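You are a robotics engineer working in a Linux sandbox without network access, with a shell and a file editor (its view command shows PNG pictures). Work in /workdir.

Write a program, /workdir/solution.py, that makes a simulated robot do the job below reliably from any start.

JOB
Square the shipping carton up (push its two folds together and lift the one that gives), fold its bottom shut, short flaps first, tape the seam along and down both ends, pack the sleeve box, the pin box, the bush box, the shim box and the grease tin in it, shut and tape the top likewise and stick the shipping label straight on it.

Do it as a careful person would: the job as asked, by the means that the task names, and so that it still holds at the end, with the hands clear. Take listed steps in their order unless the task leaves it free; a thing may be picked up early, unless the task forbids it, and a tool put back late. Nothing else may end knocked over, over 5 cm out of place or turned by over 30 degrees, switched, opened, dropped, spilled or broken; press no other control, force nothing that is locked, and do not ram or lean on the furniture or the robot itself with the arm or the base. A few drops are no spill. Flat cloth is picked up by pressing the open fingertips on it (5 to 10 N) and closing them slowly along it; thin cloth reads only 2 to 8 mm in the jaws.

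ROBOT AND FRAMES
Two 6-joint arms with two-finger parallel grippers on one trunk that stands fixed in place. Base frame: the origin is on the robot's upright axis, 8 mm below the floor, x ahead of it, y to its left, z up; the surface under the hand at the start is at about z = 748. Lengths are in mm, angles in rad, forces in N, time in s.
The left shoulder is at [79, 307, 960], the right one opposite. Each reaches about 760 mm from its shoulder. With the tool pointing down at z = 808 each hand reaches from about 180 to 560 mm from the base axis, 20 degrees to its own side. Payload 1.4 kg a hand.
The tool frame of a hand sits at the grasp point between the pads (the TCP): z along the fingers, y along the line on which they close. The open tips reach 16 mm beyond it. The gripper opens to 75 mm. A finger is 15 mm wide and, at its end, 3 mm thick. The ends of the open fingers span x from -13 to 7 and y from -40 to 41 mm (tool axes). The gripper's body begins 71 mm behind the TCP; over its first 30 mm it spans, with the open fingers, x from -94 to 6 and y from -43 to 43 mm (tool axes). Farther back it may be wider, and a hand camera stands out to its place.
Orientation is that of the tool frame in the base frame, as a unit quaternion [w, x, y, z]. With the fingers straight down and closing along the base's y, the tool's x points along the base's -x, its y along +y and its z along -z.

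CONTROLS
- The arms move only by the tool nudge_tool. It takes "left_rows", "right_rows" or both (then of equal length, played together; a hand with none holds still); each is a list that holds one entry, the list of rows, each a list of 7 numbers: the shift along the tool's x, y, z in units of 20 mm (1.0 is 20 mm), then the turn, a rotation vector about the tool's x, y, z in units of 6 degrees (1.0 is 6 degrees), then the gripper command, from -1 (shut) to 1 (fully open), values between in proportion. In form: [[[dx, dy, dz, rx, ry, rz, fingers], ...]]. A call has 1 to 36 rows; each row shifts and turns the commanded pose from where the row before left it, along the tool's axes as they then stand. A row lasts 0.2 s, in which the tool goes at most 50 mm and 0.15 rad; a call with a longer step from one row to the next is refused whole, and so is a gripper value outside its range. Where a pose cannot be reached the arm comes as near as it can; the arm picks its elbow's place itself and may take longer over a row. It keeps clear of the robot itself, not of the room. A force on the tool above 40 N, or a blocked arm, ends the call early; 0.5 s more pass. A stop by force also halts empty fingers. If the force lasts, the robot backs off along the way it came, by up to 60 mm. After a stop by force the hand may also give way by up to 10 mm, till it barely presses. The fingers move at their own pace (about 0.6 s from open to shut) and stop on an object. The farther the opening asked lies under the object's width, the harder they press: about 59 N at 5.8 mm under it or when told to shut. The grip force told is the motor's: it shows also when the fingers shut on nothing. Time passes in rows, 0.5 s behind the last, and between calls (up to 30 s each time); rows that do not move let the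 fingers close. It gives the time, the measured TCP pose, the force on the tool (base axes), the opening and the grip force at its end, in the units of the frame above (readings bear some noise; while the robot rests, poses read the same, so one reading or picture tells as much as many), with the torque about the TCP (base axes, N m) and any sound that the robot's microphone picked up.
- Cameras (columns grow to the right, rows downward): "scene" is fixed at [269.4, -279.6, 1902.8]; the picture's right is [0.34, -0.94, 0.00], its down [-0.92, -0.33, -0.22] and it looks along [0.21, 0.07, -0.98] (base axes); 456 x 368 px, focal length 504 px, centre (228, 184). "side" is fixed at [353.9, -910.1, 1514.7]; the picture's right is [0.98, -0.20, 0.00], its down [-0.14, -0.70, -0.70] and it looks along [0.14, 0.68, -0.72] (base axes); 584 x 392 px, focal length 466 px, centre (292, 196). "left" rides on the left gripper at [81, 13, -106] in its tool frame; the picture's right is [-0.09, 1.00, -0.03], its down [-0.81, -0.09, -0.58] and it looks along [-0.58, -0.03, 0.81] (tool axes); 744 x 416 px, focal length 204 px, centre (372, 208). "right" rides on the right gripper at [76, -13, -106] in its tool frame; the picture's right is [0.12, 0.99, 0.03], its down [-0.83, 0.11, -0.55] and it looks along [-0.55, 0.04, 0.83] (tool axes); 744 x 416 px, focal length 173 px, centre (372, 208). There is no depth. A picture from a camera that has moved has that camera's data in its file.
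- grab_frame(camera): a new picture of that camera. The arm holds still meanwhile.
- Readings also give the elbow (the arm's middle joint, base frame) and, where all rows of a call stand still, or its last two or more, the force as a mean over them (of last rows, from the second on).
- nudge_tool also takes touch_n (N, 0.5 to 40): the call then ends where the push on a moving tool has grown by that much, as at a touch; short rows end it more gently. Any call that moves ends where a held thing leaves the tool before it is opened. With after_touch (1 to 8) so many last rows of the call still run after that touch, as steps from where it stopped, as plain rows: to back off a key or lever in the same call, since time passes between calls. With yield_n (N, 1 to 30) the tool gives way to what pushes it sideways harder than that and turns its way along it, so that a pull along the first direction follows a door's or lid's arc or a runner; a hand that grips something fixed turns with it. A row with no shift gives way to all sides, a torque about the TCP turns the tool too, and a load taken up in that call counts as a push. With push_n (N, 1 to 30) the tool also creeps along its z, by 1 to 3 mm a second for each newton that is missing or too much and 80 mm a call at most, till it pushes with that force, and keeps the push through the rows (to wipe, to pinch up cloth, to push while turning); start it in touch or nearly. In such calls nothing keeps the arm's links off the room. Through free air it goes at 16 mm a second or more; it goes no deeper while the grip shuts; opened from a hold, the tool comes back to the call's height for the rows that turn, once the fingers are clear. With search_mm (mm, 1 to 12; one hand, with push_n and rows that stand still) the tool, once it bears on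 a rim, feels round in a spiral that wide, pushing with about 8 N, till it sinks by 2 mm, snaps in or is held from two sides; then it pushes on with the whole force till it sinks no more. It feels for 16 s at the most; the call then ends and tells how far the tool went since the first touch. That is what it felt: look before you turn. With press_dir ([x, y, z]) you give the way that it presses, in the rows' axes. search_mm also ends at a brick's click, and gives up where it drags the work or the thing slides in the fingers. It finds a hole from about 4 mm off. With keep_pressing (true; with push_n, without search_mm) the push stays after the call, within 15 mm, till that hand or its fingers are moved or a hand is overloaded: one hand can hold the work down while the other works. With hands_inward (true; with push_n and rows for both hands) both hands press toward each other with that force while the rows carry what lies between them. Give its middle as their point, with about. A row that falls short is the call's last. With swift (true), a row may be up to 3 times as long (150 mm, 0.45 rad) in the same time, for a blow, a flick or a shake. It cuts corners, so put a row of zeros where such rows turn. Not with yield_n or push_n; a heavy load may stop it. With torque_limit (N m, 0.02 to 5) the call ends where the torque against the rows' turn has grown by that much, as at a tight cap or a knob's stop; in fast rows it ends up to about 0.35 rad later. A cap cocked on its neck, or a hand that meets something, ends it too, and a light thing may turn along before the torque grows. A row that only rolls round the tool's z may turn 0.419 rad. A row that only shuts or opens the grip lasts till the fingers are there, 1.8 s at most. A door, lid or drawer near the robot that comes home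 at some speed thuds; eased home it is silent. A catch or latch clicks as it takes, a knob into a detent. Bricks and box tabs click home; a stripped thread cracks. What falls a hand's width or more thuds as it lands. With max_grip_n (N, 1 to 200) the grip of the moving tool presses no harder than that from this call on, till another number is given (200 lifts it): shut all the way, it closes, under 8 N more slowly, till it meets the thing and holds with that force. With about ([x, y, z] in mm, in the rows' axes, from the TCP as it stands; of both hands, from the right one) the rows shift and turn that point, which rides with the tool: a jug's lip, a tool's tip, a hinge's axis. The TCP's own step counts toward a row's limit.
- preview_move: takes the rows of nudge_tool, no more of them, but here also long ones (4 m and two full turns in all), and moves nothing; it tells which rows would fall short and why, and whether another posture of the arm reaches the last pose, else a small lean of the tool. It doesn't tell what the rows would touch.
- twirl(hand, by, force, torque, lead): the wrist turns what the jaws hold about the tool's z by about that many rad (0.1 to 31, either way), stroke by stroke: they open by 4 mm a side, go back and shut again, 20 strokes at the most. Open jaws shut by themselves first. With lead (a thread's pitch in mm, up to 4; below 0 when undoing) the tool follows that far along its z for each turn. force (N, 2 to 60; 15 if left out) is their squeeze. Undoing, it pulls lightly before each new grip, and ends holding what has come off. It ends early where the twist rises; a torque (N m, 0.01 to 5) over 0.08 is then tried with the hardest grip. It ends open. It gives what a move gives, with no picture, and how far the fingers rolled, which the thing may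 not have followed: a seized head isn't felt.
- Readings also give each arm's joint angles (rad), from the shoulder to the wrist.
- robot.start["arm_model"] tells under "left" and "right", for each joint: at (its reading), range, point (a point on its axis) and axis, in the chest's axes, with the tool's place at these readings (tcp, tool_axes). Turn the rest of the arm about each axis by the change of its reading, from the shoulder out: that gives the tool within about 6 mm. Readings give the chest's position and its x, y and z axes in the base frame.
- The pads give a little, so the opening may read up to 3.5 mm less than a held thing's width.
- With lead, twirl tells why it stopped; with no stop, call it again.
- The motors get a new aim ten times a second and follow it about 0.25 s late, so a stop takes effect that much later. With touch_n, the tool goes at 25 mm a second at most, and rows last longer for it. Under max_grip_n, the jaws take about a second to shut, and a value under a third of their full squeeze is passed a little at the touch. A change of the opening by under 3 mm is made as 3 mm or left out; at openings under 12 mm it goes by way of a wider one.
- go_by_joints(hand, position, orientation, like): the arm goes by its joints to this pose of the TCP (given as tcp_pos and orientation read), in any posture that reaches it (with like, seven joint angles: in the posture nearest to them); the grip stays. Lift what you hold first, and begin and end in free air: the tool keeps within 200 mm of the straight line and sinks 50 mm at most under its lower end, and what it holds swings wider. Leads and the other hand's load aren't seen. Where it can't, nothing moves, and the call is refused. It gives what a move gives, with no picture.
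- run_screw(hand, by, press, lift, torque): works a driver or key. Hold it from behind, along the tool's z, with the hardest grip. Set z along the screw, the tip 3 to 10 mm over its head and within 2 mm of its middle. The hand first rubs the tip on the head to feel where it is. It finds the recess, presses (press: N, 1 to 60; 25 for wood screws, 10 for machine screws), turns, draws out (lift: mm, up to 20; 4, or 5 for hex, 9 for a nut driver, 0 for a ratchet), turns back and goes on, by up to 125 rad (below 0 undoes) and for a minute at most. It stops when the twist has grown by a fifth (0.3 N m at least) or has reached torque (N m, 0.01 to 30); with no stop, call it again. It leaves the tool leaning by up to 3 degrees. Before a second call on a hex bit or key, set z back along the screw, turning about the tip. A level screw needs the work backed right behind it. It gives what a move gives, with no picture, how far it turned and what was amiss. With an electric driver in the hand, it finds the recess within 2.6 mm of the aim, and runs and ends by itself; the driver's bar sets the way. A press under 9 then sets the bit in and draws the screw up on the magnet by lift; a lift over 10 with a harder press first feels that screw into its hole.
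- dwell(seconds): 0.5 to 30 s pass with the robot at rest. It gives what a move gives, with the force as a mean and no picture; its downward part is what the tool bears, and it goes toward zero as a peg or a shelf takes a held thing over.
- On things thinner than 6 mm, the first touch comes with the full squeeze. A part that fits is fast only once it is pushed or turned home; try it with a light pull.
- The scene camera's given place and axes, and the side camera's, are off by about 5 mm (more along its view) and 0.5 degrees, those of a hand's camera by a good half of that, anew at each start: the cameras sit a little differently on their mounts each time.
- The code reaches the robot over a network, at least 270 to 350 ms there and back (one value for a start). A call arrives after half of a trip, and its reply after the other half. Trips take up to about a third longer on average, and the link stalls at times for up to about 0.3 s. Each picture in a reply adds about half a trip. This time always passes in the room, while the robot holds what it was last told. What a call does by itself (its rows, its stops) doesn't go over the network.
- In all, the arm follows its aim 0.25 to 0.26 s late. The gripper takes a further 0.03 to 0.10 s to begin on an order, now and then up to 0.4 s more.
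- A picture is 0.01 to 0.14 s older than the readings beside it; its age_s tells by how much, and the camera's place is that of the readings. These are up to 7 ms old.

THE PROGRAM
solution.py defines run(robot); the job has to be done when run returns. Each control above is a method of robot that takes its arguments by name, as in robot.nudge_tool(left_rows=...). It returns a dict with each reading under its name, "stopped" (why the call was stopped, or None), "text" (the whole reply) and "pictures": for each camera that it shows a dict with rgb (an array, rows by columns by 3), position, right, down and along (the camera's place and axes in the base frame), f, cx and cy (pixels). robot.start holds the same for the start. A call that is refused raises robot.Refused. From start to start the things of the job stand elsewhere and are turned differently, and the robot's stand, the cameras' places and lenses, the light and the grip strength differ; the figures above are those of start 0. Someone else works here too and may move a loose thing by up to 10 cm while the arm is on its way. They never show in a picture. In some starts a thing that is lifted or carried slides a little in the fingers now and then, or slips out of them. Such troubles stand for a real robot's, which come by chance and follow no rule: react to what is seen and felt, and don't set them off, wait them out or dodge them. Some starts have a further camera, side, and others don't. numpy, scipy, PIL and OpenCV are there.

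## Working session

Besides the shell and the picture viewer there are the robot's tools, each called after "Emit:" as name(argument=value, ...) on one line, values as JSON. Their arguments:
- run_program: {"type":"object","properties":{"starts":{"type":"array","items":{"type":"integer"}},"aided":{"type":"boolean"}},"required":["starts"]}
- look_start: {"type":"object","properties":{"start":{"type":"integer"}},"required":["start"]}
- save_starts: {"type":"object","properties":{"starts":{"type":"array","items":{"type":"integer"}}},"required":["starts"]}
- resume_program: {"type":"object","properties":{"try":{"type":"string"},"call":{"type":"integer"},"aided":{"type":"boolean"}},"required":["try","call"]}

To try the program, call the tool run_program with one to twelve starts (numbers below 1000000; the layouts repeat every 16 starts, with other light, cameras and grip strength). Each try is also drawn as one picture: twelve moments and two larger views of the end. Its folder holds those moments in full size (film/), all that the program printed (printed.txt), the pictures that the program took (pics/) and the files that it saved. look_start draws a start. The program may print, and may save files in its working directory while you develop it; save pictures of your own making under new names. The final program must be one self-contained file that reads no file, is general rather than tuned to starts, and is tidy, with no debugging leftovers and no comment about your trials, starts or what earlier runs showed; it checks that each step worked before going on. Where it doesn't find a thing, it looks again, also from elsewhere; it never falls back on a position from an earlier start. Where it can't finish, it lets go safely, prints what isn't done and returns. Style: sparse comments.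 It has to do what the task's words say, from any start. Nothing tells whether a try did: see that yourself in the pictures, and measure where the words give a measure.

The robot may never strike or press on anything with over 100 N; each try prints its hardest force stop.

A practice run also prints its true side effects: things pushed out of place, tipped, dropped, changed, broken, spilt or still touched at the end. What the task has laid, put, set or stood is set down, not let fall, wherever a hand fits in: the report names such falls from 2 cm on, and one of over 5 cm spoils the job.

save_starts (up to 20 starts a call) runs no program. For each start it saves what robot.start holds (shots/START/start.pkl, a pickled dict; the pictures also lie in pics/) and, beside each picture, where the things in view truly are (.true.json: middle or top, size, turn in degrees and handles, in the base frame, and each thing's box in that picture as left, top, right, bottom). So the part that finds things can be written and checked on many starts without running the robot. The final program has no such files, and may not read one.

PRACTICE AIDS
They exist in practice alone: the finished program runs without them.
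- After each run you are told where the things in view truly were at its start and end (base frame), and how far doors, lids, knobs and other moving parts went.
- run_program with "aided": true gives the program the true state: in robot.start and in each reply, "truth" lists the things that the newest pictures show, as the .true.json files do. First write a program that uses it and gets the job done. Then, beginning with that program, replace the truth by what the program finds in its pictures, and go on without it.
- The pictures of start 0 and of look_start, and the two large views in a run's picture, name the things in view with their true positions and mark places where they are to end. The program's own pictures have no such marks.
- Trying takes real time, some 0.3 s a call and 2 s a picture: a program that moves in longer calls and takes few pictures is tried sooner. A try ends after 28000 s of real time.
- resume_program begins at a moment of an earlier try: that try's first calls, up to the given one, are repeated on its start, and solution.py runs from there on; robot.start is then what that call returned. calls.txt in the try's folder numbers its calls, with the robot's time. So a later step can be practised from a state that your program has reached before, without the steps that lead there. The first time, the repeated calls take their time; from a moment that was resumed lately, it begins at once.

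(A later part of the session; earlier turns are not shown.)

```bash
cd /workdir && cat src/base.py src/motion.py src/plan.py
```

```text
import math

import cv2
import numpy as np
from scipy import ndimage
from scipy.optimize import least_squares
from scipy.spatial.distance import cdist
from scipy.spatial.transform import Rotation

DEG = math.pi / 180
EX, EY, EZ = np.eye(3)
SIGN = {"left": -1, "right": 1}
LIMITS = np.array([[-2.583, 3.019], [-1.535, 2.059], [0.035, 3.054],
                   [-1.535, 1.535], [0.035, 3.106], [-2.059, 2.059]])
UPPER, FORE, FORE_BEND, WRIST = 264.0, 252.24, 0.2401, 74.0
HAND = np.array([44.0, 0.0, 166.3])
STIFFNESS = np.array([80.0, 80.0, 80.0, 10.0, 10.0, 10.0])
WRIST_DELAY = np.array([0, 0, 0, 0.6, 0.6, 0.6])
GEAR_GIVE = np.array([0.0008, 0.0012, 0.0006, 0.007, 0.009, 0.008])


class Failure(Exception):
    pass


def vec(*values):
    return np.array(values, float)


def unit(v):
    return np.asarray(v, float) / np.linalg.norm(v)


def wrap(angle, period=2 * math.pi):
    return (angle + period / 2) % period - period / 2


def turn(rotvec):
    return cv2.Rodrigues(np.asarray(rotvec, float))[0]


def turn_of(R):
    return Rotation.from_matrix(R).as_rotvec()


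def frame(z, x):
    z = unit(z)
    x = unit(x - (x @ z) * z)
    return np.column_stack([x, np.cross(z, x), z])


def arm_points(side, q):
    s = SIGN[side]
    radial = vec(math.cos(q[0]), s * math.sin(q[0]), 0)
    points = [vec(60, -300 * s, 960) + 20 * radial]
    for length, a in ((UPPER, q[1]), (FORE, q[1] + q[2] - FORE_BEND), (WRIST, q[1] + q[2] + q[3])):
        points.append(points[-1] + length * (math.sin(a) * radial + math.cos(a) * EZ))
    return points


def forward(side, q):
    s = SIGN[side]
    R = (turn(s * q[0] * EZ) @ turn((q[1] + q[2] + q[3]) * EY)
         @ turn(s * (q[4] - math.pi / 2) * EX) @ turn(s * q[5] * EZ))
    return arm_points(side, q)[-1] + R @ HAND, R


def inverse(side, p, R):
    s = SIGN[side]
    w = p - R @ HAND - (60, -300 * s, 960)
    heading = math.atan2(w[1], w[0])
    c, n = math.cos(heading), math.sin(heading)
    M = np.array([[c, n, 0], [-n, c, 0], [0, 0, 1]]) @ R
    pitch = math.atan2(M[0, 2], M[2, 2]) % (2 * math.pi)
    lean = -math.asin(max(-1, min(1, M[1, 2])))
    roll = math.atan2(M[1, 0], M[1, 1])
    r = math.hypot(w[0], w[1]) - 20 - WRIST * math.sin(pitch)
    h = w[2] - WRIST * math.cos(pitch)
    cosine = (r * r + h * h - UPPER ** 2 - FORE ** 2) / (2 * UPPER * FORE)
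    bend = math.acos(max(-1, cosine)) if cosine < 1 else 3 * (1 - cosine)
    shoulder = math.atan2(r, h) - math.atan2(FORE * math.sin(bend), UPPER + FORE * math.cos(bend))
    elbow = bend + FORE_BEND
    return vec(s * heading, shoulder, elbow, pitch - shoulder - elbow, math.pi / 2 + s * lean, s * roll)


def margin(q):
    """How far (rad) the joints stay from their ends and from the stretched arm."""
    return min((q - LIMITS[:, 0]).min(), (LIMITS[:, 1] - q).min(), q[2] - FORE_BEND - 0.25)


def jacobian(side, q):
    """Shift (mm) and turn of the tool for each joint's turn."""
    s = SIGN[side]
    p, R = forward(side, q)
    shoulder, elbow, wrist, hand = arm_points(side, q)
    across = vec(-s * math.sin(q[0]), math.cos(q[0]), 0)
    axes = np.array([s * EZ, across, across, across, s * np.cross(across, hand - wrist) / WRIST, s * R[:, 2]])
    origins = np.array([(60, -300 * s, 960), shoulder, elbow, wrist, hand, hand])
    return np.vstack([np.cross(axes, p - origins).T, axes.T])


def gravity(side, q):
    """Torque (N m) of the arm's own weight at each joint."""
    shoulder, elbow, wrist, hand = arm_points(side, q)
    p, R = forward(side, q)
    arms = np.array([(shoulder + elbow) / 2, (elbow + wrist) / 2, hand, p + R @ vec(-35, 0, -95)]) - p
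    wrenches = np.c_[np.zeros((4, 2)), -np.ones(4), -arms[:, 1], arms[:, 0], np.zeros(4)]
    carried = np.arange(6) < vec(2, 3, 4, 6)[:, None]
    return vec(12.2, 8.3, 7.5, 6.9) @ (wrenches @ jacobian(side, q) * carried) / 1000
class Arm:
    """One arm's wanted pose, and the command that gets the soft joints there against friction and load."""

    def __init__(self, side, rig, reply):
        self.side, self.rig = side, rig
        self.read(reply)
        self.opening = self.gap
        self.burden, self.carried = (0.0, np.zeros(3)), np.zeros((0, 4))
        self.relax()

    @property
    def aim(self):
        return self.rig.tool(self.side, self.wanted)

    @property
    def p(self):
        return self.rig.tool(self.side, self.joints)[0]

    @property
    def R(self):
        return self.rig.tool(self.side, self.joints)[1]

    def read(self, reply):
        self.joints = np.delete(vec(*reply[self.side + "_joint angles"]), 2)
        self.gap = reply[self.side + "_finger_gap"]
        self.force = vec(*reply.get(self.side + "_mean force", reply[self.side + "_ft_force"]))

    def relax(self):
        self.push = np.zeros(3)
        self.wanted = self.command = self.joints
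        self.lead = np.zeros(6)

    def friction(self):
        load = np.abs(gravity(self.side, self.wanted))
        return (vec(5, 4, 4, 7, 7, 9) + vec(0, 1.9, 1.7, 5, 22, 0) * load) / 1000

    def step(self, p, R, opening, push):
        q = self.rig.posture(self.side, p, R)
        band = np.maximum(self.friction(), np.abs(self.lead) - 0.3 * np.abs(q - self.wanted))
        self.lead = np.clip(self.lead + 5 * (q - self.wanted), -band, band)
        ahead = WRIST_DELAY * (q - self.wanted)
        self.wanted, self.opening, self.push = q, opening, push
        weight, centre = self.burden
        wrench = np.r_[push + weight * EZ, np.cross(R @ centre, weight * EZ)]
        return np.r_[q + ahead + self.lead + wrench @ jacobian(self.side, q) / 1000 * (1 / STIFFNESS + GEAR_GIVE), opening]

    def correct(self):
        miss = self.wanted - self.joints
        lead = np.where(miss * self.lead > 0, self.lead + miss, 0.7 * np.sign(miss) * self.friction())
        lead = np.sign(miss) * np.clip(np.abs(lead), 0.7 * self.friction(), 3 * self.friction() + 0.01)
        self.lead = np.where(np.abs(miss) > vec(2, 2, 2, 4, 4, 10) / 1000, lead, self.lead)

    def row(self, order):
        (p, R), (p2, R2) = forward(self.side, self.command), forward(self.side, order)
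        return [*(R.T @ (p2 - p) / 20).tolist(), *(turn_of(R.T @ R2) / (6 * DEG)).tolist(),
                float(np.clip(order[6] / 37.5 - 1, -1, 1))]


class Body:
    def __init__(self, robot):
        self.robot, self.last = robot, robot.start
        self.rig = Rig(robot.start)
        self.arms = {side: Arm(side, self.rig, robot.start) for side in SIGN}
        self.left, self.right = self.arms["left"], self.arms["right"]

    def view(self, camera):
        return View(self.rig, camera, self.robot.grab_frame(camera=camera)["pictures"][camera])

    def play(self, tracks, **options):
        """Plays equally long lists of (position, rotation, opening, push); gives the reason of a stop."""
        arms = [self.arms[side] for side in tracks]
        rows = []
        for steps in zip(*tracks.values()):
            orders = [arm.step(*step) for arm, step in zip(arms, steps)]
            whole = np.array([arm.row(order) for arm, order in zip(arms, orders)])
            size = np.linalg.norm(whole[:, :6].reshape(-1, 2, 3), axis=2) / (2.35, 1.35)
            for remaining in range(1 + int(size.max()), 0, -1):
                rows.append([])
                for arm, order in zip(arms, orders):
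                    part = np.r_[arm.command + (order[:6] - arm.command) / remaining, order[6]]
                    rows[-1].append(arm.row(part))
                    arm.command = part[:6]
        for first in range(0, len(rows), 36):
            batch = zip(*rows[first:first + 36])
            self.last = self.robot.nudge_tool(**{side + "_rows": [list(own)] for side, own in zip(tracks, batch)},
                                              **options)
            for arm in self.arms.values():
                arm.read(self.last)
            if self.last["stopped"] or "out of reach" in self.last["text"]:
                stop = self.last["stopped"] or "out of reach"
                for arm in arms:
                    arm.relax()
                    if stop == "out of reach":
                        self.anchor(arm)
                return stop
        return None

    def anchor(self, arm):
        """Makes the command known again after a call that fell short."""
        p, R = forward(arm.side, arm.command)
        try:
            self.last = self.robot.go_by_joints(hand=arm.side, position=p.tolist(), like=np.insert(arm.command, 2, 0).tolist(),
                                                orientation=np.roll(Rotation.from_matrix(R).as_quat(), 1).tolist())
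        except self.robot.Refused:
            return
        arm.read(self.last)

    def move(self, speed=150, spin=0.6, rest=0, **request):
        """Goes straight through the waypoints given as left= and right=; see at()."""
        paths = {side: request.pop(side) for side in SIGN if side in request}
        paths = {side: [path] if isinstance(path, tuple) else path for side, path in paths.items()}
        tracks = {side: [] for side in paths}
        here = {side: (*self.arms[side].aim, self.arms[side].opening, self.arms[side].push) for side in paths}
        for k in range(max(map(len, paths.values()))):
            goal = {side: [old if new is None else new for old, new in zip(here[side], at(*path[min(k, len(path) - 1)]))]
                    for side, path in paths.items()}
            twist = {side: turn_of(here[side][1].T @ goal[side][1]) for side in paths}
            seconds = max(max(np.linalg.norm(goal[s][0] - here[s][0]) / speed, np.linalg.norm(twist[s]) / spin,
                              np.linalg.norm(goal[s][3] - here[s][3]) / 20) for s in paths)
            count = max(1, math.ceil(seconds / 0.2 - 1e-6))
            for side in paths:
                (p, R, _, push), (p2, _, opening, push2) = here[side], goal[side]
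                tracks[side] += [(p + t * (p2 - p), R @ turn(t * twist[side]), opening, push + t * (push2 - push))
                                 for t in np.arange(1, count + 1) / count]
            here = goal
        return self.play({side: track + track[-1:] * rest for side, track in tracks.items()}, **request)

    def go(self, arm, *path, **options):
        return self.move(**{arm.side: list(path)}, **options)

    def grip(self, arm, opening, **options):
        return self.go(arm, at(opening=opening), **options)

    def settle(self, *arms, within=1.5, tries=4):
        for _ in range(tries):
            arms = [arm for arm in arms if np.linalg.norm(arm.p - arm.aim[0]) > within]
            if not arms:
                break
            for arm in arms:
                arm.correct()
            self.move(rest=1, **{arm.side: at() for arm in arms})

    def swing(self, **paths):
        """Goes through free air by these waypoints, with evenly turning joints."""
        tracks = {}
        for side, path in paths.items():
            q, opening, track = self.arms[side].wanted, self.arms[side].opening, []
            for point in [path] if isinstance(path, tuple) else path:
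                p, R, new, _ = at(*point)
                opening = opening if new is None else new
                change = self.rig.posture(side, p, R) - q
                twists = np.array([jacobian(side, q + t * change) @ change for t in (0, 0.5, 1)])
                count = 1 + int((np.linalg.norm(twists.reshape(3, 2, 3), axis=2) / (44, 0.13)).max())
                track += [(*self.rig.tool(side, q + t * change), opening, np.zeros(3))
                          for t in np.arange(1, count + 1) / count]
                q = q + change
            tracks[side] = track
        count = max(map(len, tracks.values())) + 2
        return self.play({side: track + track[-1:] * (count - len(track)) for side, track in tracks.items()})


def at(p=None, R=None, opening=None, push=None):
    """A waypoint: pose, opening (mm) and the force (N) to exert there. What is left out stays as it is."""
    return p, R, opening, push
def chain(a, b, count):
    return np.linspace(a, b, count)


FINGER = np.vstack([chain((5.5, 1.5, 14, 1.5), (2, 5.5, -20, 5.5), 7), chain((-1.5, 1.5, 14, 1.5), (-28, 5.5, -20, 5.5), 8),
                    chain((-13, 5, -15, 5), (-22, 9, -40, 9), 3), chain((0, 7, -30, 7), (-8, 16, -58, 16), 3),
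                    chain((-36, 7, -30, 7), (-45, 16, -58, 16), 3), [(-28, 16, -58, 16), (-62, 10, -54, 10), (-82, 10, -62, 10)]])
PALM = np.vstack([[(x, y, -81, 14) for x in chain(-85, -4, 5) for y in chain(-34, 34, 4)],
                  chain((-44, 0, -105, 31), (-44, 0, -185, 33), 4), chain((0, 0, -127, 13), (70, 0, -127, 13), 5)])


def hand_balls(opening):
    """The hand as balls (x, y, z, radius) in the tool's axes."""
    finger = FINGER + (0, opening / 2, 0, 0)
    return np.vstack([finger, finger * (1, -1, 1, 1), PALM, [(88, y, -120, 20) for y in (-14, 14)]])


def arm_balls(side, q):
    shoulder, elbow, wrist, hand = arm_points(side, q)
    across = vec(-SIGN[side] * math.sin(q[0]), math.cos(q[0]), 0)
    pitch = q[1] + q[2]
    bow = elbow - 60 * (math.cos(pitch) * np.cross(across, EZ) - math.sin(pitch) * EZ)
    motor = hand - np.cross(across, hand - wrist) * 0.9
    points = np.vstack([chain(shoulder, elbow, 7), chain(bow, wrist, 7), chain(wrist, motor, 3)[1:], (wrist + hand) / 2,
                        (60, -300 * SIGN[side], 930)])
    return np.c_[points, [48] + [38] * 5 + [46] + [36] * 10 + [45]]


def placed(balls, p, R):
    return np.c_[p + balls[:, :3] @ R.T, balls[:, 3]]


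class Room:
    """Blocks that the arms have to keep off."""

    def __init__(self, blocks):
        blocks = np.array(blocks)
        edges = blocks[:, (4, 2, 1)] - blocks[:, :1]
        self.half = np.linalg.norm(edges, axis=2) / 2
        self.axes = edges / self.half[..., None] / 2
        self.middle = (self.axes * blocks.mean(1, keepdims=True)).sum(2)

    def distance(self, balls):
        return self.distances(balls).min()

    def distances(self, balls):
        local = np.abs((balls[:, :3] @ self.axes.reshape(-1, 3).T).reshape(len(balls), -1, 3) - self.middle) - self.half
        outside = np.sqrt((np.maximum(local, 0) ** 2).sum(2)) + np.minimum(local.max(2), 0)
        return outside.min(1) - balls[:, 3]


def ball_distance(a, b):
    return (cdist(a[:, :3], b[:, :3]) - a[:, 3:] - b[:, 3]).min()


STAND = Room([block(vec(-150, -460, 500), 280 * EX, 920 * EY, 402 * EZ)])


class Planner(Body):
    def balls(self, arm, q, opening=None):
        own = np.vstack([hand_balls(arm.opening if opening is None else opening), arm.carried])
        return placed(own, *self.rig.tool(arm.side, q, weight=0)), arm_balls(arm.side, q)

    def partner(self, arm):
        return self.left if arm is self.right else self.right

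    def judge(self, arm, blocks, opening=None, other=None):
        """A function that tells how far a posture stays from the blocks, the stand and the other arm."""
        room, partner = Room(blocks), self.partner(arm)
        hand2, links2 = self.balls(partner, partner.wanted if other is None else other)
        others = np.vstack([hand2, links2 + (0, 0, 0, 14)])

        def clearance(q):
            hand, links = self.balls(arm, q, opening)
            return min(room.distance(np.vstack([hand, links[7:-1]])), STAND.distance(hand) - 5,
                       STAND.distance(links[7:-1]) - 28,
                       ball_distance(np.vstack([hand, links + (0, 0, 0, 14)]), others))
        return clearance

    def comfort(self, room, poses, floor):
        """How freely the arms stand at these poses: 1 is ample, under 0 they touch something or fall short."""
        postures = {side: self.rig.posture(side, *pose[:2], exact=False) for side, pose in poses.items()}
        worst = min(map(margin, postures.values())) / 0.3
        if worst <= floor:
            return worst
        whole = []
        for side, arm in self.arms.items():
            if side in poses:
                p, R, opening = poses[side][:3]
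                own = np.vstack([hand_balls(opening), arm.carried])
                from_tips = np.hypot(own[:, 0] - 2, own[:, 2] - 15.5)
                hand, links = placed(own, p, R), arm_balls(side, postures[side])
                worst = min(worst, (room.distances(hand) / np.clip(0.12 * from_tips, 1, 15))[from_tips > 14].min(),
                            room.distance(links[7:-1]) / 20, STAND.distance(hand) / 20,
                            (STAND.distance(links[7:-1]) - 30) / 20)
            else:
                hand, links = self.balls(arm, arm.wanted)
            whole.append(np.vstack([hand, links + (0, 0, 0, 12)]))
        return min(worst, ball_distance(*whole) / 20)

    def choose(self, plan, low, high, what):
        """Varies the style of a plan, which yields rooms and poses, from the middle of its range till it is comfortable."""
        def rate(style, floor):
            worst = 1.0
            for room, poses in plan(*style):
                worst = min(worst, self.comfort(room, poses, floor))
                if worst <= floor:
                    break
            return worst

        low, high, chance = vec(*low), vec(*high), np.random.default_rng(0)
        best = (low + high) / 2
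        value = rate(best, -math.inf)
        for attempt in range(900):
            if value >= 1:
                break
            reach = min(attempt / 150 + 0.05, chance.choice([0.02, 0.06, 0.15, 0.5]))
            style = np.clip(best + (high - low) * chance.normal(0, reach, len(low)), low, high)
            rating = rate(style, value)
            if rating > value:
                best, value = style, rating
        note(what, best, round(value, 2), attempt, explain(plan(*best), value))
        if value < 0.1:
            raise Failure(f"there is no room to {what}")
        return best

    def route(self, arm, goal, clearance):
        start, side = arm.wanted, arm.side
        ends = [(forward(side, q)[0], min(clearance(q) - 1.5, 18)) for q in (start, goal)]

        def free(a, b):
            count = 2 + int(np.abs((b - a) * (500, 500, 400, 250, 180, 120)).max() / 14)
            for t in sorted(np.arange(1, count + 1) / count, key=lambda t: (t * 2.618) % 1):
                q = a + t * (b - a)
                p = forward(side, q)[0]
                if clearance(q) < min(18, *(room + 0.2 * np.linalg.norm(p - end) for end, room in ends)):
                    return False
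            return True

        if free(start, goal):
            return [goal]
        chance = np.random.default_rng(0)
        trees = [[(start, None)], [(goal, None)]]
        for attempt in range(600):
            own, far = trees[attempt % 2], trees[1 - attempt % 2]
            node = own[0 if attempt < 8 else chance.integers(len(own))]
            p, R = forward(side, node[0])
            wild = min(1, attempt // 2 / 12)
            lift = EZ * chance.uniform(1 - wild, 1) - R[:, 2] * chance.uniform(0, wild) + chance.normal(0, 0.4 * wild, 3)
            q = inverse(side, p + 90 * lift, R)
            q = q + chance.uniform(0, wild) * (far[0][0] - q) * (chance.random(6) < 0.3)
            q = np.clip(q, LIMITS[:, 0] + (0.08, 0.08, 0.55, 0.08, 0.08, 0.08), LIMITS[:, 1] - 0.08)
            if not free(node[0], q):
                continue
            own.append((q, node))
            for target in sorted(far, key=lambda n: np.abs(n[0] - q).sum())[:2]:
                if free(q, target[0]):
                    halves = []
                    for link in (own[-1], target):
                        halves.append([])
                        while link:
                            halves[-1].append(link[0])
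                            link = link[1]
                    path = halves[attempt % 2][::-1] + halves[1 - attempt % 2]
                    for k in range(len(path) - 2, 0, -1):
                        if free(path[k - 1], path[k + 1]):
                            del path[k]
                    return path[1:]
        raise Failure(f"the {side} arm finds no free way")

    def travel(self, arm, p, R, opening=None, blocks=None):
        """Goes round everything to a pose."""
        goal = self.rig.posture(arm.side, p, R)
        if margin(goal) < -0.02:
            raise Failure(f"the {arm.side} arm does not reach {p.round()}")
        clearance = self.judge(arm, self.obstacles() if blocks is None else blocks, opening)
        if clearance(goal) < -6:
            raise Failure(f"the {arm.side} hand has no room at {p.round()}")
        stop = self.swing(**{arm.side: [(*self.rig.tool(arm.side, q), opening) for q in self.route(arm, goal, clearance)]})
        if stop:
            raise Failure(f"the {arm.side} arm was stopped on its way")
```

```bash
cd /workdir && cat src/things.py src/job.py exp/common.py exp/f1.py src/dbg.py
```

```text
CARD, LENGTH, WIDTH, FLAP, INSET = 3.7, 220.0, 150.0, 76.4, 3.0
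HALF_HEIGHT = (48.1, 44.1, 48.1, 44.1)


def panels(opening, flaps=np.zeros((2, 4))):
    """Walls and flaps, seen from the front wall's outer middle: x along it, y to the top, z to the back wall."""
    side = WIDTH * vec(math.cos(opening), 0, math.sin(opening))
    a, b = vec(-LENGTH / 2, 0, CARD), vec(LENGTH / 2, 0, CARD)
    creases = [a, b, b + side, a + side, a]
    bodies = []
    for k, half in enumerate(HALF_HEIGHT):
        run = creases[k + 1] - creases[k]
        along = unit(run)
        out = vec(along[2], 0, -along[0])
        bodies.append(block(creases[k] - half * EY, run, 2 * half * EY, CARD * out))
        for end, angles in zip((-EY, EY), flaps):
            c, s = math.cos(angles[k]), math.sin(angles[k])
            face = s * end + c * out
            bodies.append(block(creases[k] + INSET * along + half * end + CARD / 2 * (out - face),
                                run - 2 * INSET * along, FLAP * (c * end - s * out), CARD * face))
    return np.array(bodies)


def flat_carton(x):
    return vec(x[0], x[1], 0) + panels(2 * DEG) @ turn(x[2] * EZ).T


class Carton:
    """Its middle and axes (as in panels), its opening and its flaps: bottom, top by front, right, back, left."""

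    def __init__(self, p, R):
        self.p, self.R, self.opening, self.flaps = p, R, 2 * DEG, np.zeros((2, 4))

    def bodies(self, opening=None, flaps=None):
        own = panels(self.opening if opening is None else opening, self.flaps if flaps is None else flaps)
        return self.p + (own - own[::3].mean((0, 1))) @ self.R.T

    def origin(self):
        return self.bodies()[0].mean(0) - CARD / 2 * self.R[:, 2]

    def track(self, rig, views, shift=8, opening=0.05, flaps=0.0, learn=False):
        def shape(x):
            bodies = (self.bodies(x[3], x[4:].reshape(2, 4)) - self.p) @ turn(x[2] * EZ).T
            return bodies + (x[0], x[1], -bodies[..., 2].min())

        guess = np.r_[self.p[:2], 0, self.opening, self.flaps.ravel()]
        spread = np.r_[shift, shift, shift / 100, opening, np.ravel(flaps + 0 * self.flaps)] + 1e-3
        x, doubt, seen = fit(rig, views, shape, guess, spread, card_rim, (20, 14, 9, 6, 4, 2.5, 2.5), learn)
        self.p = shape(x)[::3].mean((0, 1)) + rig.table * EZ
        self.R, self.opening, self.flaps = turn(x[2] * EZ) @ self.R, x[3], x[4:].reshape(2, 4)
        note("track", self.p, (x - guess)[:3] / (1, 1, DEG), x[3:] / DEG, doubt[:4] / (1, 1, DEG, DEG), round(seen, 2))
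        return seen
TIP = vec(2, 0, 15.5)
NO_PUSH = np.zeros(3)


def hand(ahead, tilt=0.0, lean=0.0, roll=0.0):
    """The tool pointing down, rolled, leant to the left and then tilted toward the level direction ahead (degrees)."""
    return frame(EZ, ahead) @ turn(-tilt * DEG * EY) @ turn(lean * DEG * EX) @ turn(math.pi * EY) @ turn(roll * DEG * EZ)


def tip_at(point, R, opening=0, tip=TIP):
    return point - R @ tip, R, opening


def shifted(pose, shift):
    return (pose[0] + shift, *pose[1:])


def level(heading):
    return vec(math.cos(heading * DEG), math.sin(heading * DEG), 0)


class Packer(Planner):
    def look(self, arm, target, heading, tilt, distance, leeway=1.0):
        room = Room(self.obstacles())

        def pose(heading, tilt, roll, distance):
            R = hand(level(heading), tilt, 0, roll)
            return target - distance * R[:, 2], R, arm.opening

        middle, spread = vec(heading, tilt, 0, distance), vec(30 * leeway, 20 * leeway, 90, 0.25 * distance)
        style = self.choose(lambda *style: [(room, {arm.side: pose(*style)})], middle - spread, middle + spread, "look")
        self.travel(arm, *pose(*style))
        return self.view(arm.side)

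    def watch(self, **doubts):
        views = [self.look(self.right, self.carton.p, 45, 45, 210), self.look(self.left, self.carton.p, -50, 50, 210),
                 self.view("scene")]
        self.carton.track(self.rig, views, **doubts)

    def drag(self, goal, heading):
        """Slides the flat carton under the open fingertips."""
        carton, right = self.carton, self.right
        room = Room(self.obstacles())
        yaw = wrap(heading - math.atan2(carton.R[1, 1], carton.R[0, 1]))
        ends = (carton.p, 0), (vec(*goal[:2], carton.p[2]), yaw)

        def poses(heading, tilt):
            return [tip_at(p + 6.3 * EZ, turn(yaw * EZ) @ hand(level(heading), tilt), 75, TIP + 5 * EX) for p, yaw in ends]

        first, last = poses(*self.choose(lambda *style: [(room, {"right": pose}) for pose in poses(*style)],
                                         (-40, 0), (70, 40), "slide the carton"))
        self.travel(right, *shifted(first, 30 * EZ))
        self.go(right, first, at(push=-6 * EZ), speed=40)
        self.go(right, last, speed=60, spin=0.2, rest=1)
        self.go(right, at(push=NO_PUSH), shifted(last, 40 * EZ))
        carton.p, carton.R = ends[1][0], turn(yaw * EZ) @ carton.R
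        self.watch(shift=15, opening=0)

    def square(self):
        carton, left, right = self.carton, self.left, self.right
        c, u, v = carton.origin(), carton.R[:, 0], carton.R[:, 1]
        others = self.obstacles(False)
        rooms = {a: Room(others + list(c + panels(a * DEG) @ carton.R.T)) for a in (2, 60, 90, 135)}

        def pin(along, tilt, lean):
            return tip_at(c + along * u - 124.5 * v + CARD * EZ, hand(v, tilt, lean, 90))

        def scoop(angle, across, lean, heading, roll):
            R = turn(heading * DEG * EZ) @ hand(v, 0, lean, roll)
            radial, radius = math.cos(angle * DEG) * u + math.sin(angle * DEG) * EZ, max(130, 146 - angle / 2)
            point = c + 110 * u + across * v + CARD * EZ + radius * radial - 6 * np.cross(radial, v)
            return tip_at(point, R, 75, TIP - 40.5 * EY)

        def plan(*style):
            yield rooms[2], {"left": pin(*style[:3]), "right": shifted(scoop(1, *style[3:]), 16 * u)}
            for angle in (135, 90, 60):
                yield rooms[angle], {"left": pin(*style[:3]), "right": scoop(angle, *style[3:])}

        style = self.choose(plan, (-20, 30, -25, -36, 34, -30, -20), (30, 40, 15, -20, 50, 20, 20), "square the carton")
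        pose = pin(*style[:3])
        self.travel(left, *shifted(pose, 25 * EZ - 10 * v))
        self.go(left, shifted(pose, 3 * EZ - 10 * v), speed=40)
        self.settle(left, within=1)
        self.go(left, shifted(pose, 3 * EZ + 6 * v), speed=20, rest=1)
        self.go(left, shifted(pose, 6 * v), at(push=3 * v - 12 * EZ), speed=20, rest=1)
        pose = scoop(1, *style[3:])
        self.travel(right, *shifted(pose, 16 * u + 30 * EZ))
        self.go(right, shifted(pose, 16 * u), speed=30)
        self.settle(right, within=1)
        self.go(right, shifted(pose, 14 * u - 3 * EZ), shifted(pose, -7 * u - 3 * EZ), speed=20, rest=1)
        self.go(right, *[scoop(a, *style[3:]) for a in (8, 16, 24)], speed=30)
        self.go(right, *[scoop(a, *style[3:]) for a in range(33, 144, 10)], speed=70, rest=2)
        note(ang("w"))
        self.go(right, *[scoop(a, *style[3:]) for a in range(133, 74, -10)], shifted(scoop(80, *style[3:]), 30 * u + 15 * EZ),
                speed=70)
        self.go(left, at(push=NO_PUSH), at(left.aim[0] + 20 * EZ - 25 * v))
        carton.opening = 83 * DEG
        carton.p += c - carton.origin()
        self.watch(opening=0.15)
        note(ang("w"))

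    def tumble(self, across, reach, quarter, goal, yaw=0.0, offset=np.zeros(3)):
        """Takes the carton between the hands, turns it about the line between them and sets it down at the goal."""
        carton, left, right = self.carton, self.left, self.right
        own, others = carton.bodies() - carton.p, self.obstacles(False)
        ahead = np.cross(EZ, across)
        stages = []
        for t in np.r_[0, np.linspace(0, 1, 7), 1]:
            R = turn(t * yaw * EZ) @ turn(-t * quarter * math.pi / 2 * across)
            p = carton.p + t * (goal - carton.p)
            p[2] = self.rig.table - (own @ R.T)[..., 2].min() + (20 if 0 < len(stages) < 8 else 0)
            stages.append((p, R, Room(others + list(p + own @ R.T))))

        def hands(stage, style, off=0.0):
            p, R, _ = stages[stage]
            t = min(max(stage - 1, 0), 6) / 6
            turning = R @ hand(ahead, style[0], -style[1], -90)
            pivot = turn(t * yaw * EZ) @ hand(ahead, style[2] + t * (style[3] - style[2]), style[4], style[5])
            return {"left": tip_at(p + R @ (offset - (reach + off) * across), turning, 75),
                    "right": tip_at(p + R @ (offset + (reach + off) * across), pivot)}

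        style = self.choose(lambda *style: ((stages[k][2], hands(k, style, 3)) for k in (0, 8, 7, 1, 4, 2, 6)),
                            (-30, 45, 20, 0, 30, -60), (100, 80, 80, 60, 50, 60), "turn the carton")
        for arm in (left, right):
            self.travel(arm, *hands(0, style, 25)[arm.side])
        self.move(**hands(0, style, 8), speed=50)
        self.settle(left, right)
        self.move(**hands(0, style, 0), speed=30)
        track = [{side: (*pose, -SIGN[side] * 6 * stages[k][1] @ across) for side, pose in hands(k, style).items()} for k in range(9)]
        self.move(**track[0], rest=1)
        brief(left); brief(right); snap("side")
        self.move(**{side: [poses[side] for poses in track[1:5]] for side in SIGN}, speed=60, spin=0.3)
        brief(left); brief(right); snap("side")
        self.move(**{side: [poses[side] for poses in track[5:]] for side in SIGN}, speed=60, spin=0.3, rest=2)
        brief(left); brief(right); snap("side")
        self.move(**{side: [at(push=NO_PUSH), pose] for side, pose in hands(8, style, 25).items()}, speed=40)
        carton.p, carton.R = stages[-1][0], stages[-1][1] @ carton.R
        self.watch(opening=0.1)
class Common(Packer):
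    def obstacles(self, carton=True):
        B = [block(vec(160, -900, self.rig.table - 40), 900 * EX, 1800 * EY, 40 * EZ)]
        for n, t in S.truth.items():
            if "size" in t and len(t["size"]) == 3 and "carton" not in n:
                if "gun" in n:
                    if len(self.right.carried): continue
                    G = turn(t["yaw"] * DEG * EZ); o = vec(*t["centre"][:2], self.rig.table)
                    B += [o + b @ G.T for b in GUN_BLOCKS]; continue
                R = turn(t["yaw"] * DEG * EZ); s = np.maximum(t["size"], 2)
                B.append(t["centre"] + (CORNERS - .5) * s @ R.T)
        if carton and hasattr(self, "carton"): B += list(self.carton.bodies())
        return B
    def calibrate(self):
        c, u, v = flatframe()
        rig = self.rig
        rng = np.random.default_rng(3)
        views = []
        ring = np.array([c + x * u + y * v for x in np.linspace(-110, 260, 9) for y in np.linspace(-123, 123, 6) if abs(x - 75) > 180 or abs(y) > 120])
        park = {o: (vec(200, -SIGN[o] * 560, 980), down(-SIGN[o] * 60, 10), 0) for o in SIGN}
        self.swing(**park); views.append(self.view("scene"))
        for s in SIGN:
            w = View(rig, s, self.robot.start["pictures"][s])
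            poses = []; cl = self.judge(self.arms[s], self.obstacles())
            while len(poses) < 150:
                p = vec(rng.uniform(230, 680), rng.uniform(-520, 300), c[2] + rng.uniform(120, 260))
                hd = math.degrees(math.atan2(p[1] + 300 * SIGN[s], p[0] - 60))
                R = turn(hd * DEG * EZ) @ turn((180 - rng.uniform(-35, 70)) * DEG * EY) @ turn(rng.uniform(-60, 60) * DEG * EX) @ turn(rng.uniform(-115, 115) * DEG * EZ)
                if margin(inverse(s, p, R)) < 0.08: continue
                w.p, w.R = p + R @ rig.mount[s][0], R @ rig.mount[s][1]
                if w.p[2] < c[2] + 150 or w.p[0] < 170: continue
                px = w.project(ring)
                ok = w.shows(px) & ~((np.abs(px[:, 0] - 372) < np.minimum(110, px[:, 1] - 190)))
                if ok.mean() > 0.7 and np.linalg.norm(w.p - ring.mean(0)) < 400 and (p - c) @ v < 120 and cl(inverse(s, p, R)) > 40: poses.append(inverse(s, p, R))
            Q = np.array(poses); pick = [0]
            while len(pick) < 11: pick.append(np.min([np.linalg.norm((Q - Q[i]) * (3, 1.5, 1, 1, 1, .6), axis=1) for i in pick], 0).argmax())
            while pick:
                q = self.arms[s].wanted
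                i = min(pick, key=lambda i: np.abs(Q[i] - q).sum()); pick.remove(i)
                self.travel(self.arms[s], *rig.tool(s, Q[i]), blocks=[b + 35 * EZ for b in self.obstacles()]); views.append(self.view(s))
            self.travel(self.arms[s], *park[s])
        self.flat, doubt, seen = fit(rig, views, flat_carton, [c[0], c[1], math.atan2(u[1], u[0])], [2, 2, .005], card_rim, (30, 25, 20, 12, 8, 5, 3, 2.5, 2.5), True)
        self.bodies = flat_carton(self.flat) + rig.table * EZ
        print(len(views), c, self.flat, doubt, seen, rig.table)
        if hasattr(fit, "debug"): print("slack", fit.debug[0][44:].reshape(-1, 6).std(0) * [1, 1, 1, 1e3, 1e3, 1e3])
    def begin(self):
        R = turn(self.flat[2] * EZ)
        self.carton = Carton(vec(*self.flat[:2], self.rig.table) + R @ vec(75, 0, 6.3), R)
    def axes(self):
        u = turn(self.flat[2] * EZ) @ EX
        return vec(*self.flat[:2], self.rig.table), u, np.cross(EZ, u)
    def best(self, arm, options, opening=None, blocks=None, show=True):
        cl = self.judge(arm, self.obstacles(False)[1:] if blocks is None else blocks, opening)
        out = []
        for k, (p, R) in enumerate(options):
            q = self.rig.posture(arm.side, p, R)
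            out.append((min(margin(q) * 100, cl(q)), k, round(margin(q), 2), round(cl(q))))
        if show: print("best", max(out))
        return options[max(out)[1]]
    def look(self, arm, target, eye, tag="", clear=15):
        rng = np.random.default_rng(0); rig = self.rig; seat, axes = rig.mount[arm.side]
        cl = self.judge(arm, self.obstacles()); out = []
        for k in range(1500):
            R = down(rng.uniform(-180, 180), rng.uniform(-40, 90), rng.uniform(-180, 180))
            p = eye - R @ seat; d = (target - eye) @ R @ axes
            if d[2] <= 0 or abs(d[0] / d[2]) > 1 or not -0.7 < d[1] / d[2] < 0.0: continue
            q = rig.posture(arm.side, p, R)
            if margin(q) > 0.05: out.append((np.hypot(*d[:2]) / d[2] + 0.1 * np.abs(q - arm.wanted).sum(), q))
        for _, q in sorted(out, key=lambda o: o[0]):
            if cl(q) > clear:
                self.travel(arm, *rig.tool(arm.side, q)); snap(arm.side, tag=tag); return
        print("no look", eye)
ROLLER = vec(141.5, -50.5, 29)
GRIP = vec(-50, -17.5, 24), turn(140 * DEG * EY)
GUN_BALLS = np.vstack([chain((-140, -17, 29, 22), (-30, -17, 29, 22), 5), [(35 + 28 * math.cos(a), 7 + 28 * math.sin(a), 29, 36) for a in np.arange(8) * math.pi / 4],
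                       [(x, y, z, 15) for x, y in ((140, -50), (122, -32), (100, -25)) for z in (12, 29, 46)]])
def gun_pose(roller, d, lean):
    c, s = math.cos(lean * DEG), math.sin(lean * DEG)
    x, y = -(c * EZ + s * d), -(c * d - s * EZ)
    G = np.column_stack([x, y, np.cross(x, y)])
    return roller + G @ (GRIP[0] - ROLLER), G @ GRIP[1]
def gunstate():
    g = S.fresh.get("red tape gun")
    return (str([g["centre"], g["handles"][0], g["tilt"]]) if g else "") + str([(n, t) for n, t in S.fresh.items() if "tape" in n and "gun" not in n])

GUN_BLOCKS = [block(vec(-153, -29, 0), 135 * EX, 23 * EY, 48 * EZ), block(vec(80, -62, 0), 74 * EX, 45 * EY, 55 * EZ)] + [vec(35, 7, 0) + block(vec(-55, -23, 0), 110 * EX, 46 * EY, 57 * EZ) @ turn(a * DEG * EZ).T for a in (0, 45, 90, 135)]
class Job(Common):
    def slide(self):
        self.drag(vec(470, -125), -0.06); print(flatframe()[:2], self.carton.origin())
    def stand(self):
        u = self.carton.R[:, 0]
        self.tumble(u, 114, 1, vec(460, -170, 0), wrap(-90 * DEG - math.atan2(u[1], u[0])))
        print(ang("w", "ftf", "ktf"), S.fresh.get("shipping carton"))
STEPS = ["calibrate", "begin", "slide", "square", "stand"]
import pickle, os, time, base64, zlib, traceback
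np.set_printoptions(precision=1, suppress=True, linewidth=200)
_print = print
_log = open("log.txt", "w")
def print(*args, **kw):
    _print(*args, **kw, file=_log, flush=True)
note = print
class Spy:
    def __init__(s, robot):
        s.r, s.start, s.Refused, s.n, s.truth, s.pics, s.tag = robot, robot.start, robot.Refused, 0, {}, 0, ""
        s.note(robot.start)
    def note(s, reply):
        s.fresh = {t["name"]: t for t in reply.get("truth", [])}
        s.truth.update(s.fresh)
    def __getattr__(s, name):
        def call(**kw):
            s.n += 1
            reply = getattr(s.r, name)(**kw)
            s.note(reply)
            if reply.get("stopped"): print("STOP", s.n, reply["stopped"][:110])
            if "out of reach" in reply.get("text", "") and name == "nudge_tool": print("SHORT", s.n, reply["text"].split("arm can:")[1].split("\n")[0][:110])
            if name != "grab_frame":
                open("text.txt", "a").write(f"{s.n} " + " | ".join(l for l in reply.get("text", "").split("\n") if not l.startswith(("left_", "right_", "chest"))) + " LAG " + str([np.round(1000 * (a.command - np.delete(reply[k + "_joint angles"], 2))).astype(int).tolist() for k, a in J.arms.items() if k + "_joint angles" in reply]) + "\n")
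            if name == "grab_frame":
                os.makedirs("d", exist_ok=True)
                pickle.dump(dict(pictures={kw["camera"]: reply["pictures"][kw["camera"]]}, truth=list(s.fresh.values()), rig=vars(J.rig)), open(f"d/{s.n:04d}_{kw['camera']}{s.tag}.pkl", "wb"))
            return reply
        return call
def snap(*cams, tag=""):
    S.tag = tag and "_" + tag
    for c in cams: S.grab_frame(camera=c)
    S.tag = ""
def _pack(o, memo):
    if isinstance(o, Spy): return ("__spy__",)
    if type(o).__name__ in globals() and type(o) is globals()[type(o).__name__] and hasattr(o, "__dict__"):
        if id(o) not in memo:
            memo[id(o)] = d = {"__cls__": type(o).__name__}
            d.update({k: _pack(v, memo) for k, v in vars(o).items()})
        return memo[id(o)]
    if isinstance(o, dict): return {k: _pack(v, memo) for k, v in o.items() if k not in ("pictures", "truth")}
    if isinstance(o, (list, tuple)): return type(o)(_pack(v, memo) for v in o)
    return o
def _unpack(o, memo):
    if isinstance(o, tuple) and len(o) == 1 and isinstance(o[0], str) and o[0] == "__spy__": return S
    if isinstance(o, dict) and "__cls__" in o:
        if id(o) not in memo:
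            memo[id(o)] = x = object.__new__(globals()[o["__cls__"]])
            vars(x).update({k: _unpack(v, memo) for k, v in o.items() if k != "__cls__"})
        return memo[id(o)]
    if isinstance(o, dict): return {k: _unpack(v, memo) for k, v in o.items()}
    if isinstance(o, (list, tuple)): return type(o)(_unpack(v, memo) for v in o)
    return o
def mark(name):
    pickle.dump((S.n, S.truth, _pack(J, {})), open(f"mark_{name}.pkl", "wb"))
    print(f"== {name} call {S.n} t {J.last['time_s']:.0f}")
RESUME = None
def run(robot):
    global S, J
    S = Spy(robot)
    names = list(STEPS)
    if RESUME:
        S.n, old, d = pickle.loads(zlib.decompress(base64.b64decode(RESUME[1])))
        S.truth = {**old, **S.truth}
        d["__cls__"] = "Job"
        J = _unpack(d, {})
        names = names[names.index(RESUME[0]) + 1:] if RESUME[0] in names else names
    else:
        J = Job(S)
    try:
        for name in names:
            getattr(J, name)(); mark(name)
    except Exception:
        print(traceback.format_exc()[-900:])
def down(heading, tilt=0.0, roll=0.0, lean=0.0):
    return turn(heading * DEG * EZ) @ turn(lean * DEG * EX) @ turn((180 - tilt) * DEG * EY) @ turn(roll * DEG * EZ)
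def brief(arm, tag=""):
    print(tag, arm.side[0], np.round(arm.p), "off", arm.p - arm.aim[0], "F", arm.force)
def ang(*names):
    th = {"".join(w[0] if w != "back" else "k" for w in n.split()[2:]): t for n, t in S.fresh.items() if "shipping carton" in n}
    if "kw" in th: th["w"] = {"now": 180 - th["kw"]["now"]}
    for n in ("lw", "rw"):
        if n in th: th["w"] = th[n]
    return " ".join(f"{n}={th[n]['now']:.1f}" if n in th else f"{n}=?" for n in names) + " in " + str([int(v) for v in th["i"]["top"]] + [int(th["i"]["yaw"])] if "i" in th else "") + (f" tilt {th['']['tilt']}" if "" in th else "")
def flatframe():
    t = S.truth["shipping carton inside"]
    u = turn(t["yaw"] * DEG * EZ) @ EX; v = np.cross(EZ, u)
    return vec(*t["top"]) + 42 * v - 78.7 * EZ, u, v
def explain(steps, value):
    if value >= 0.8: return ""
    out = []
    for k, (room, poses) in enumerate(steps):
        whole = []
        for side, arm in J.arms.items():
            if side in poses:
                p, R, opening = poses[side][:3]
                q = J.rig.posture(side, p, R, exact=False)
                own = np.vstack([hand_balls(opening), arm.carried]); ft = np.hypot(own[:, 0] - 2, own[:, 2] - 15.5)
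                h, links = placed(own, p, R), arm_balls(side, q)
                d = np.where(ft > 14, room.distances(h) / np.clip(0.12 * ft, 1, 15), 9)
                t = f"{k}{side[0]} "
                out += [(margin(q) / .3, t + "J%d" % (1 + np.minimum(q - LIMITS[:, 0] - (0, 0, .455, 0, 0, 0), LIMITS[:, 1] - q).argmin())), (d.min(), t + f"ball{own[d.argmin(), :3].round().astype(int).tolist()}@{h[d.argmin(), :3].round().astype(int).tolist()}"), (room.distance(links[7:-1]) / 20, t + "link"), (min(STAND.distance(h), STAND.distance(links[7:-1]) - 30) / 20, t + "stand")]
            else: h, links = J.balls(arm, arm.wanted)
            whole.append(np.vstack([h, links + (0, 0, 0, 12)]))
        out.append((ball_distance(*whole) / 20, f"{k} arms"))
    return " | ".join(f"{v:.2f} {t}" for v, t in sorted(out)[:3])
```

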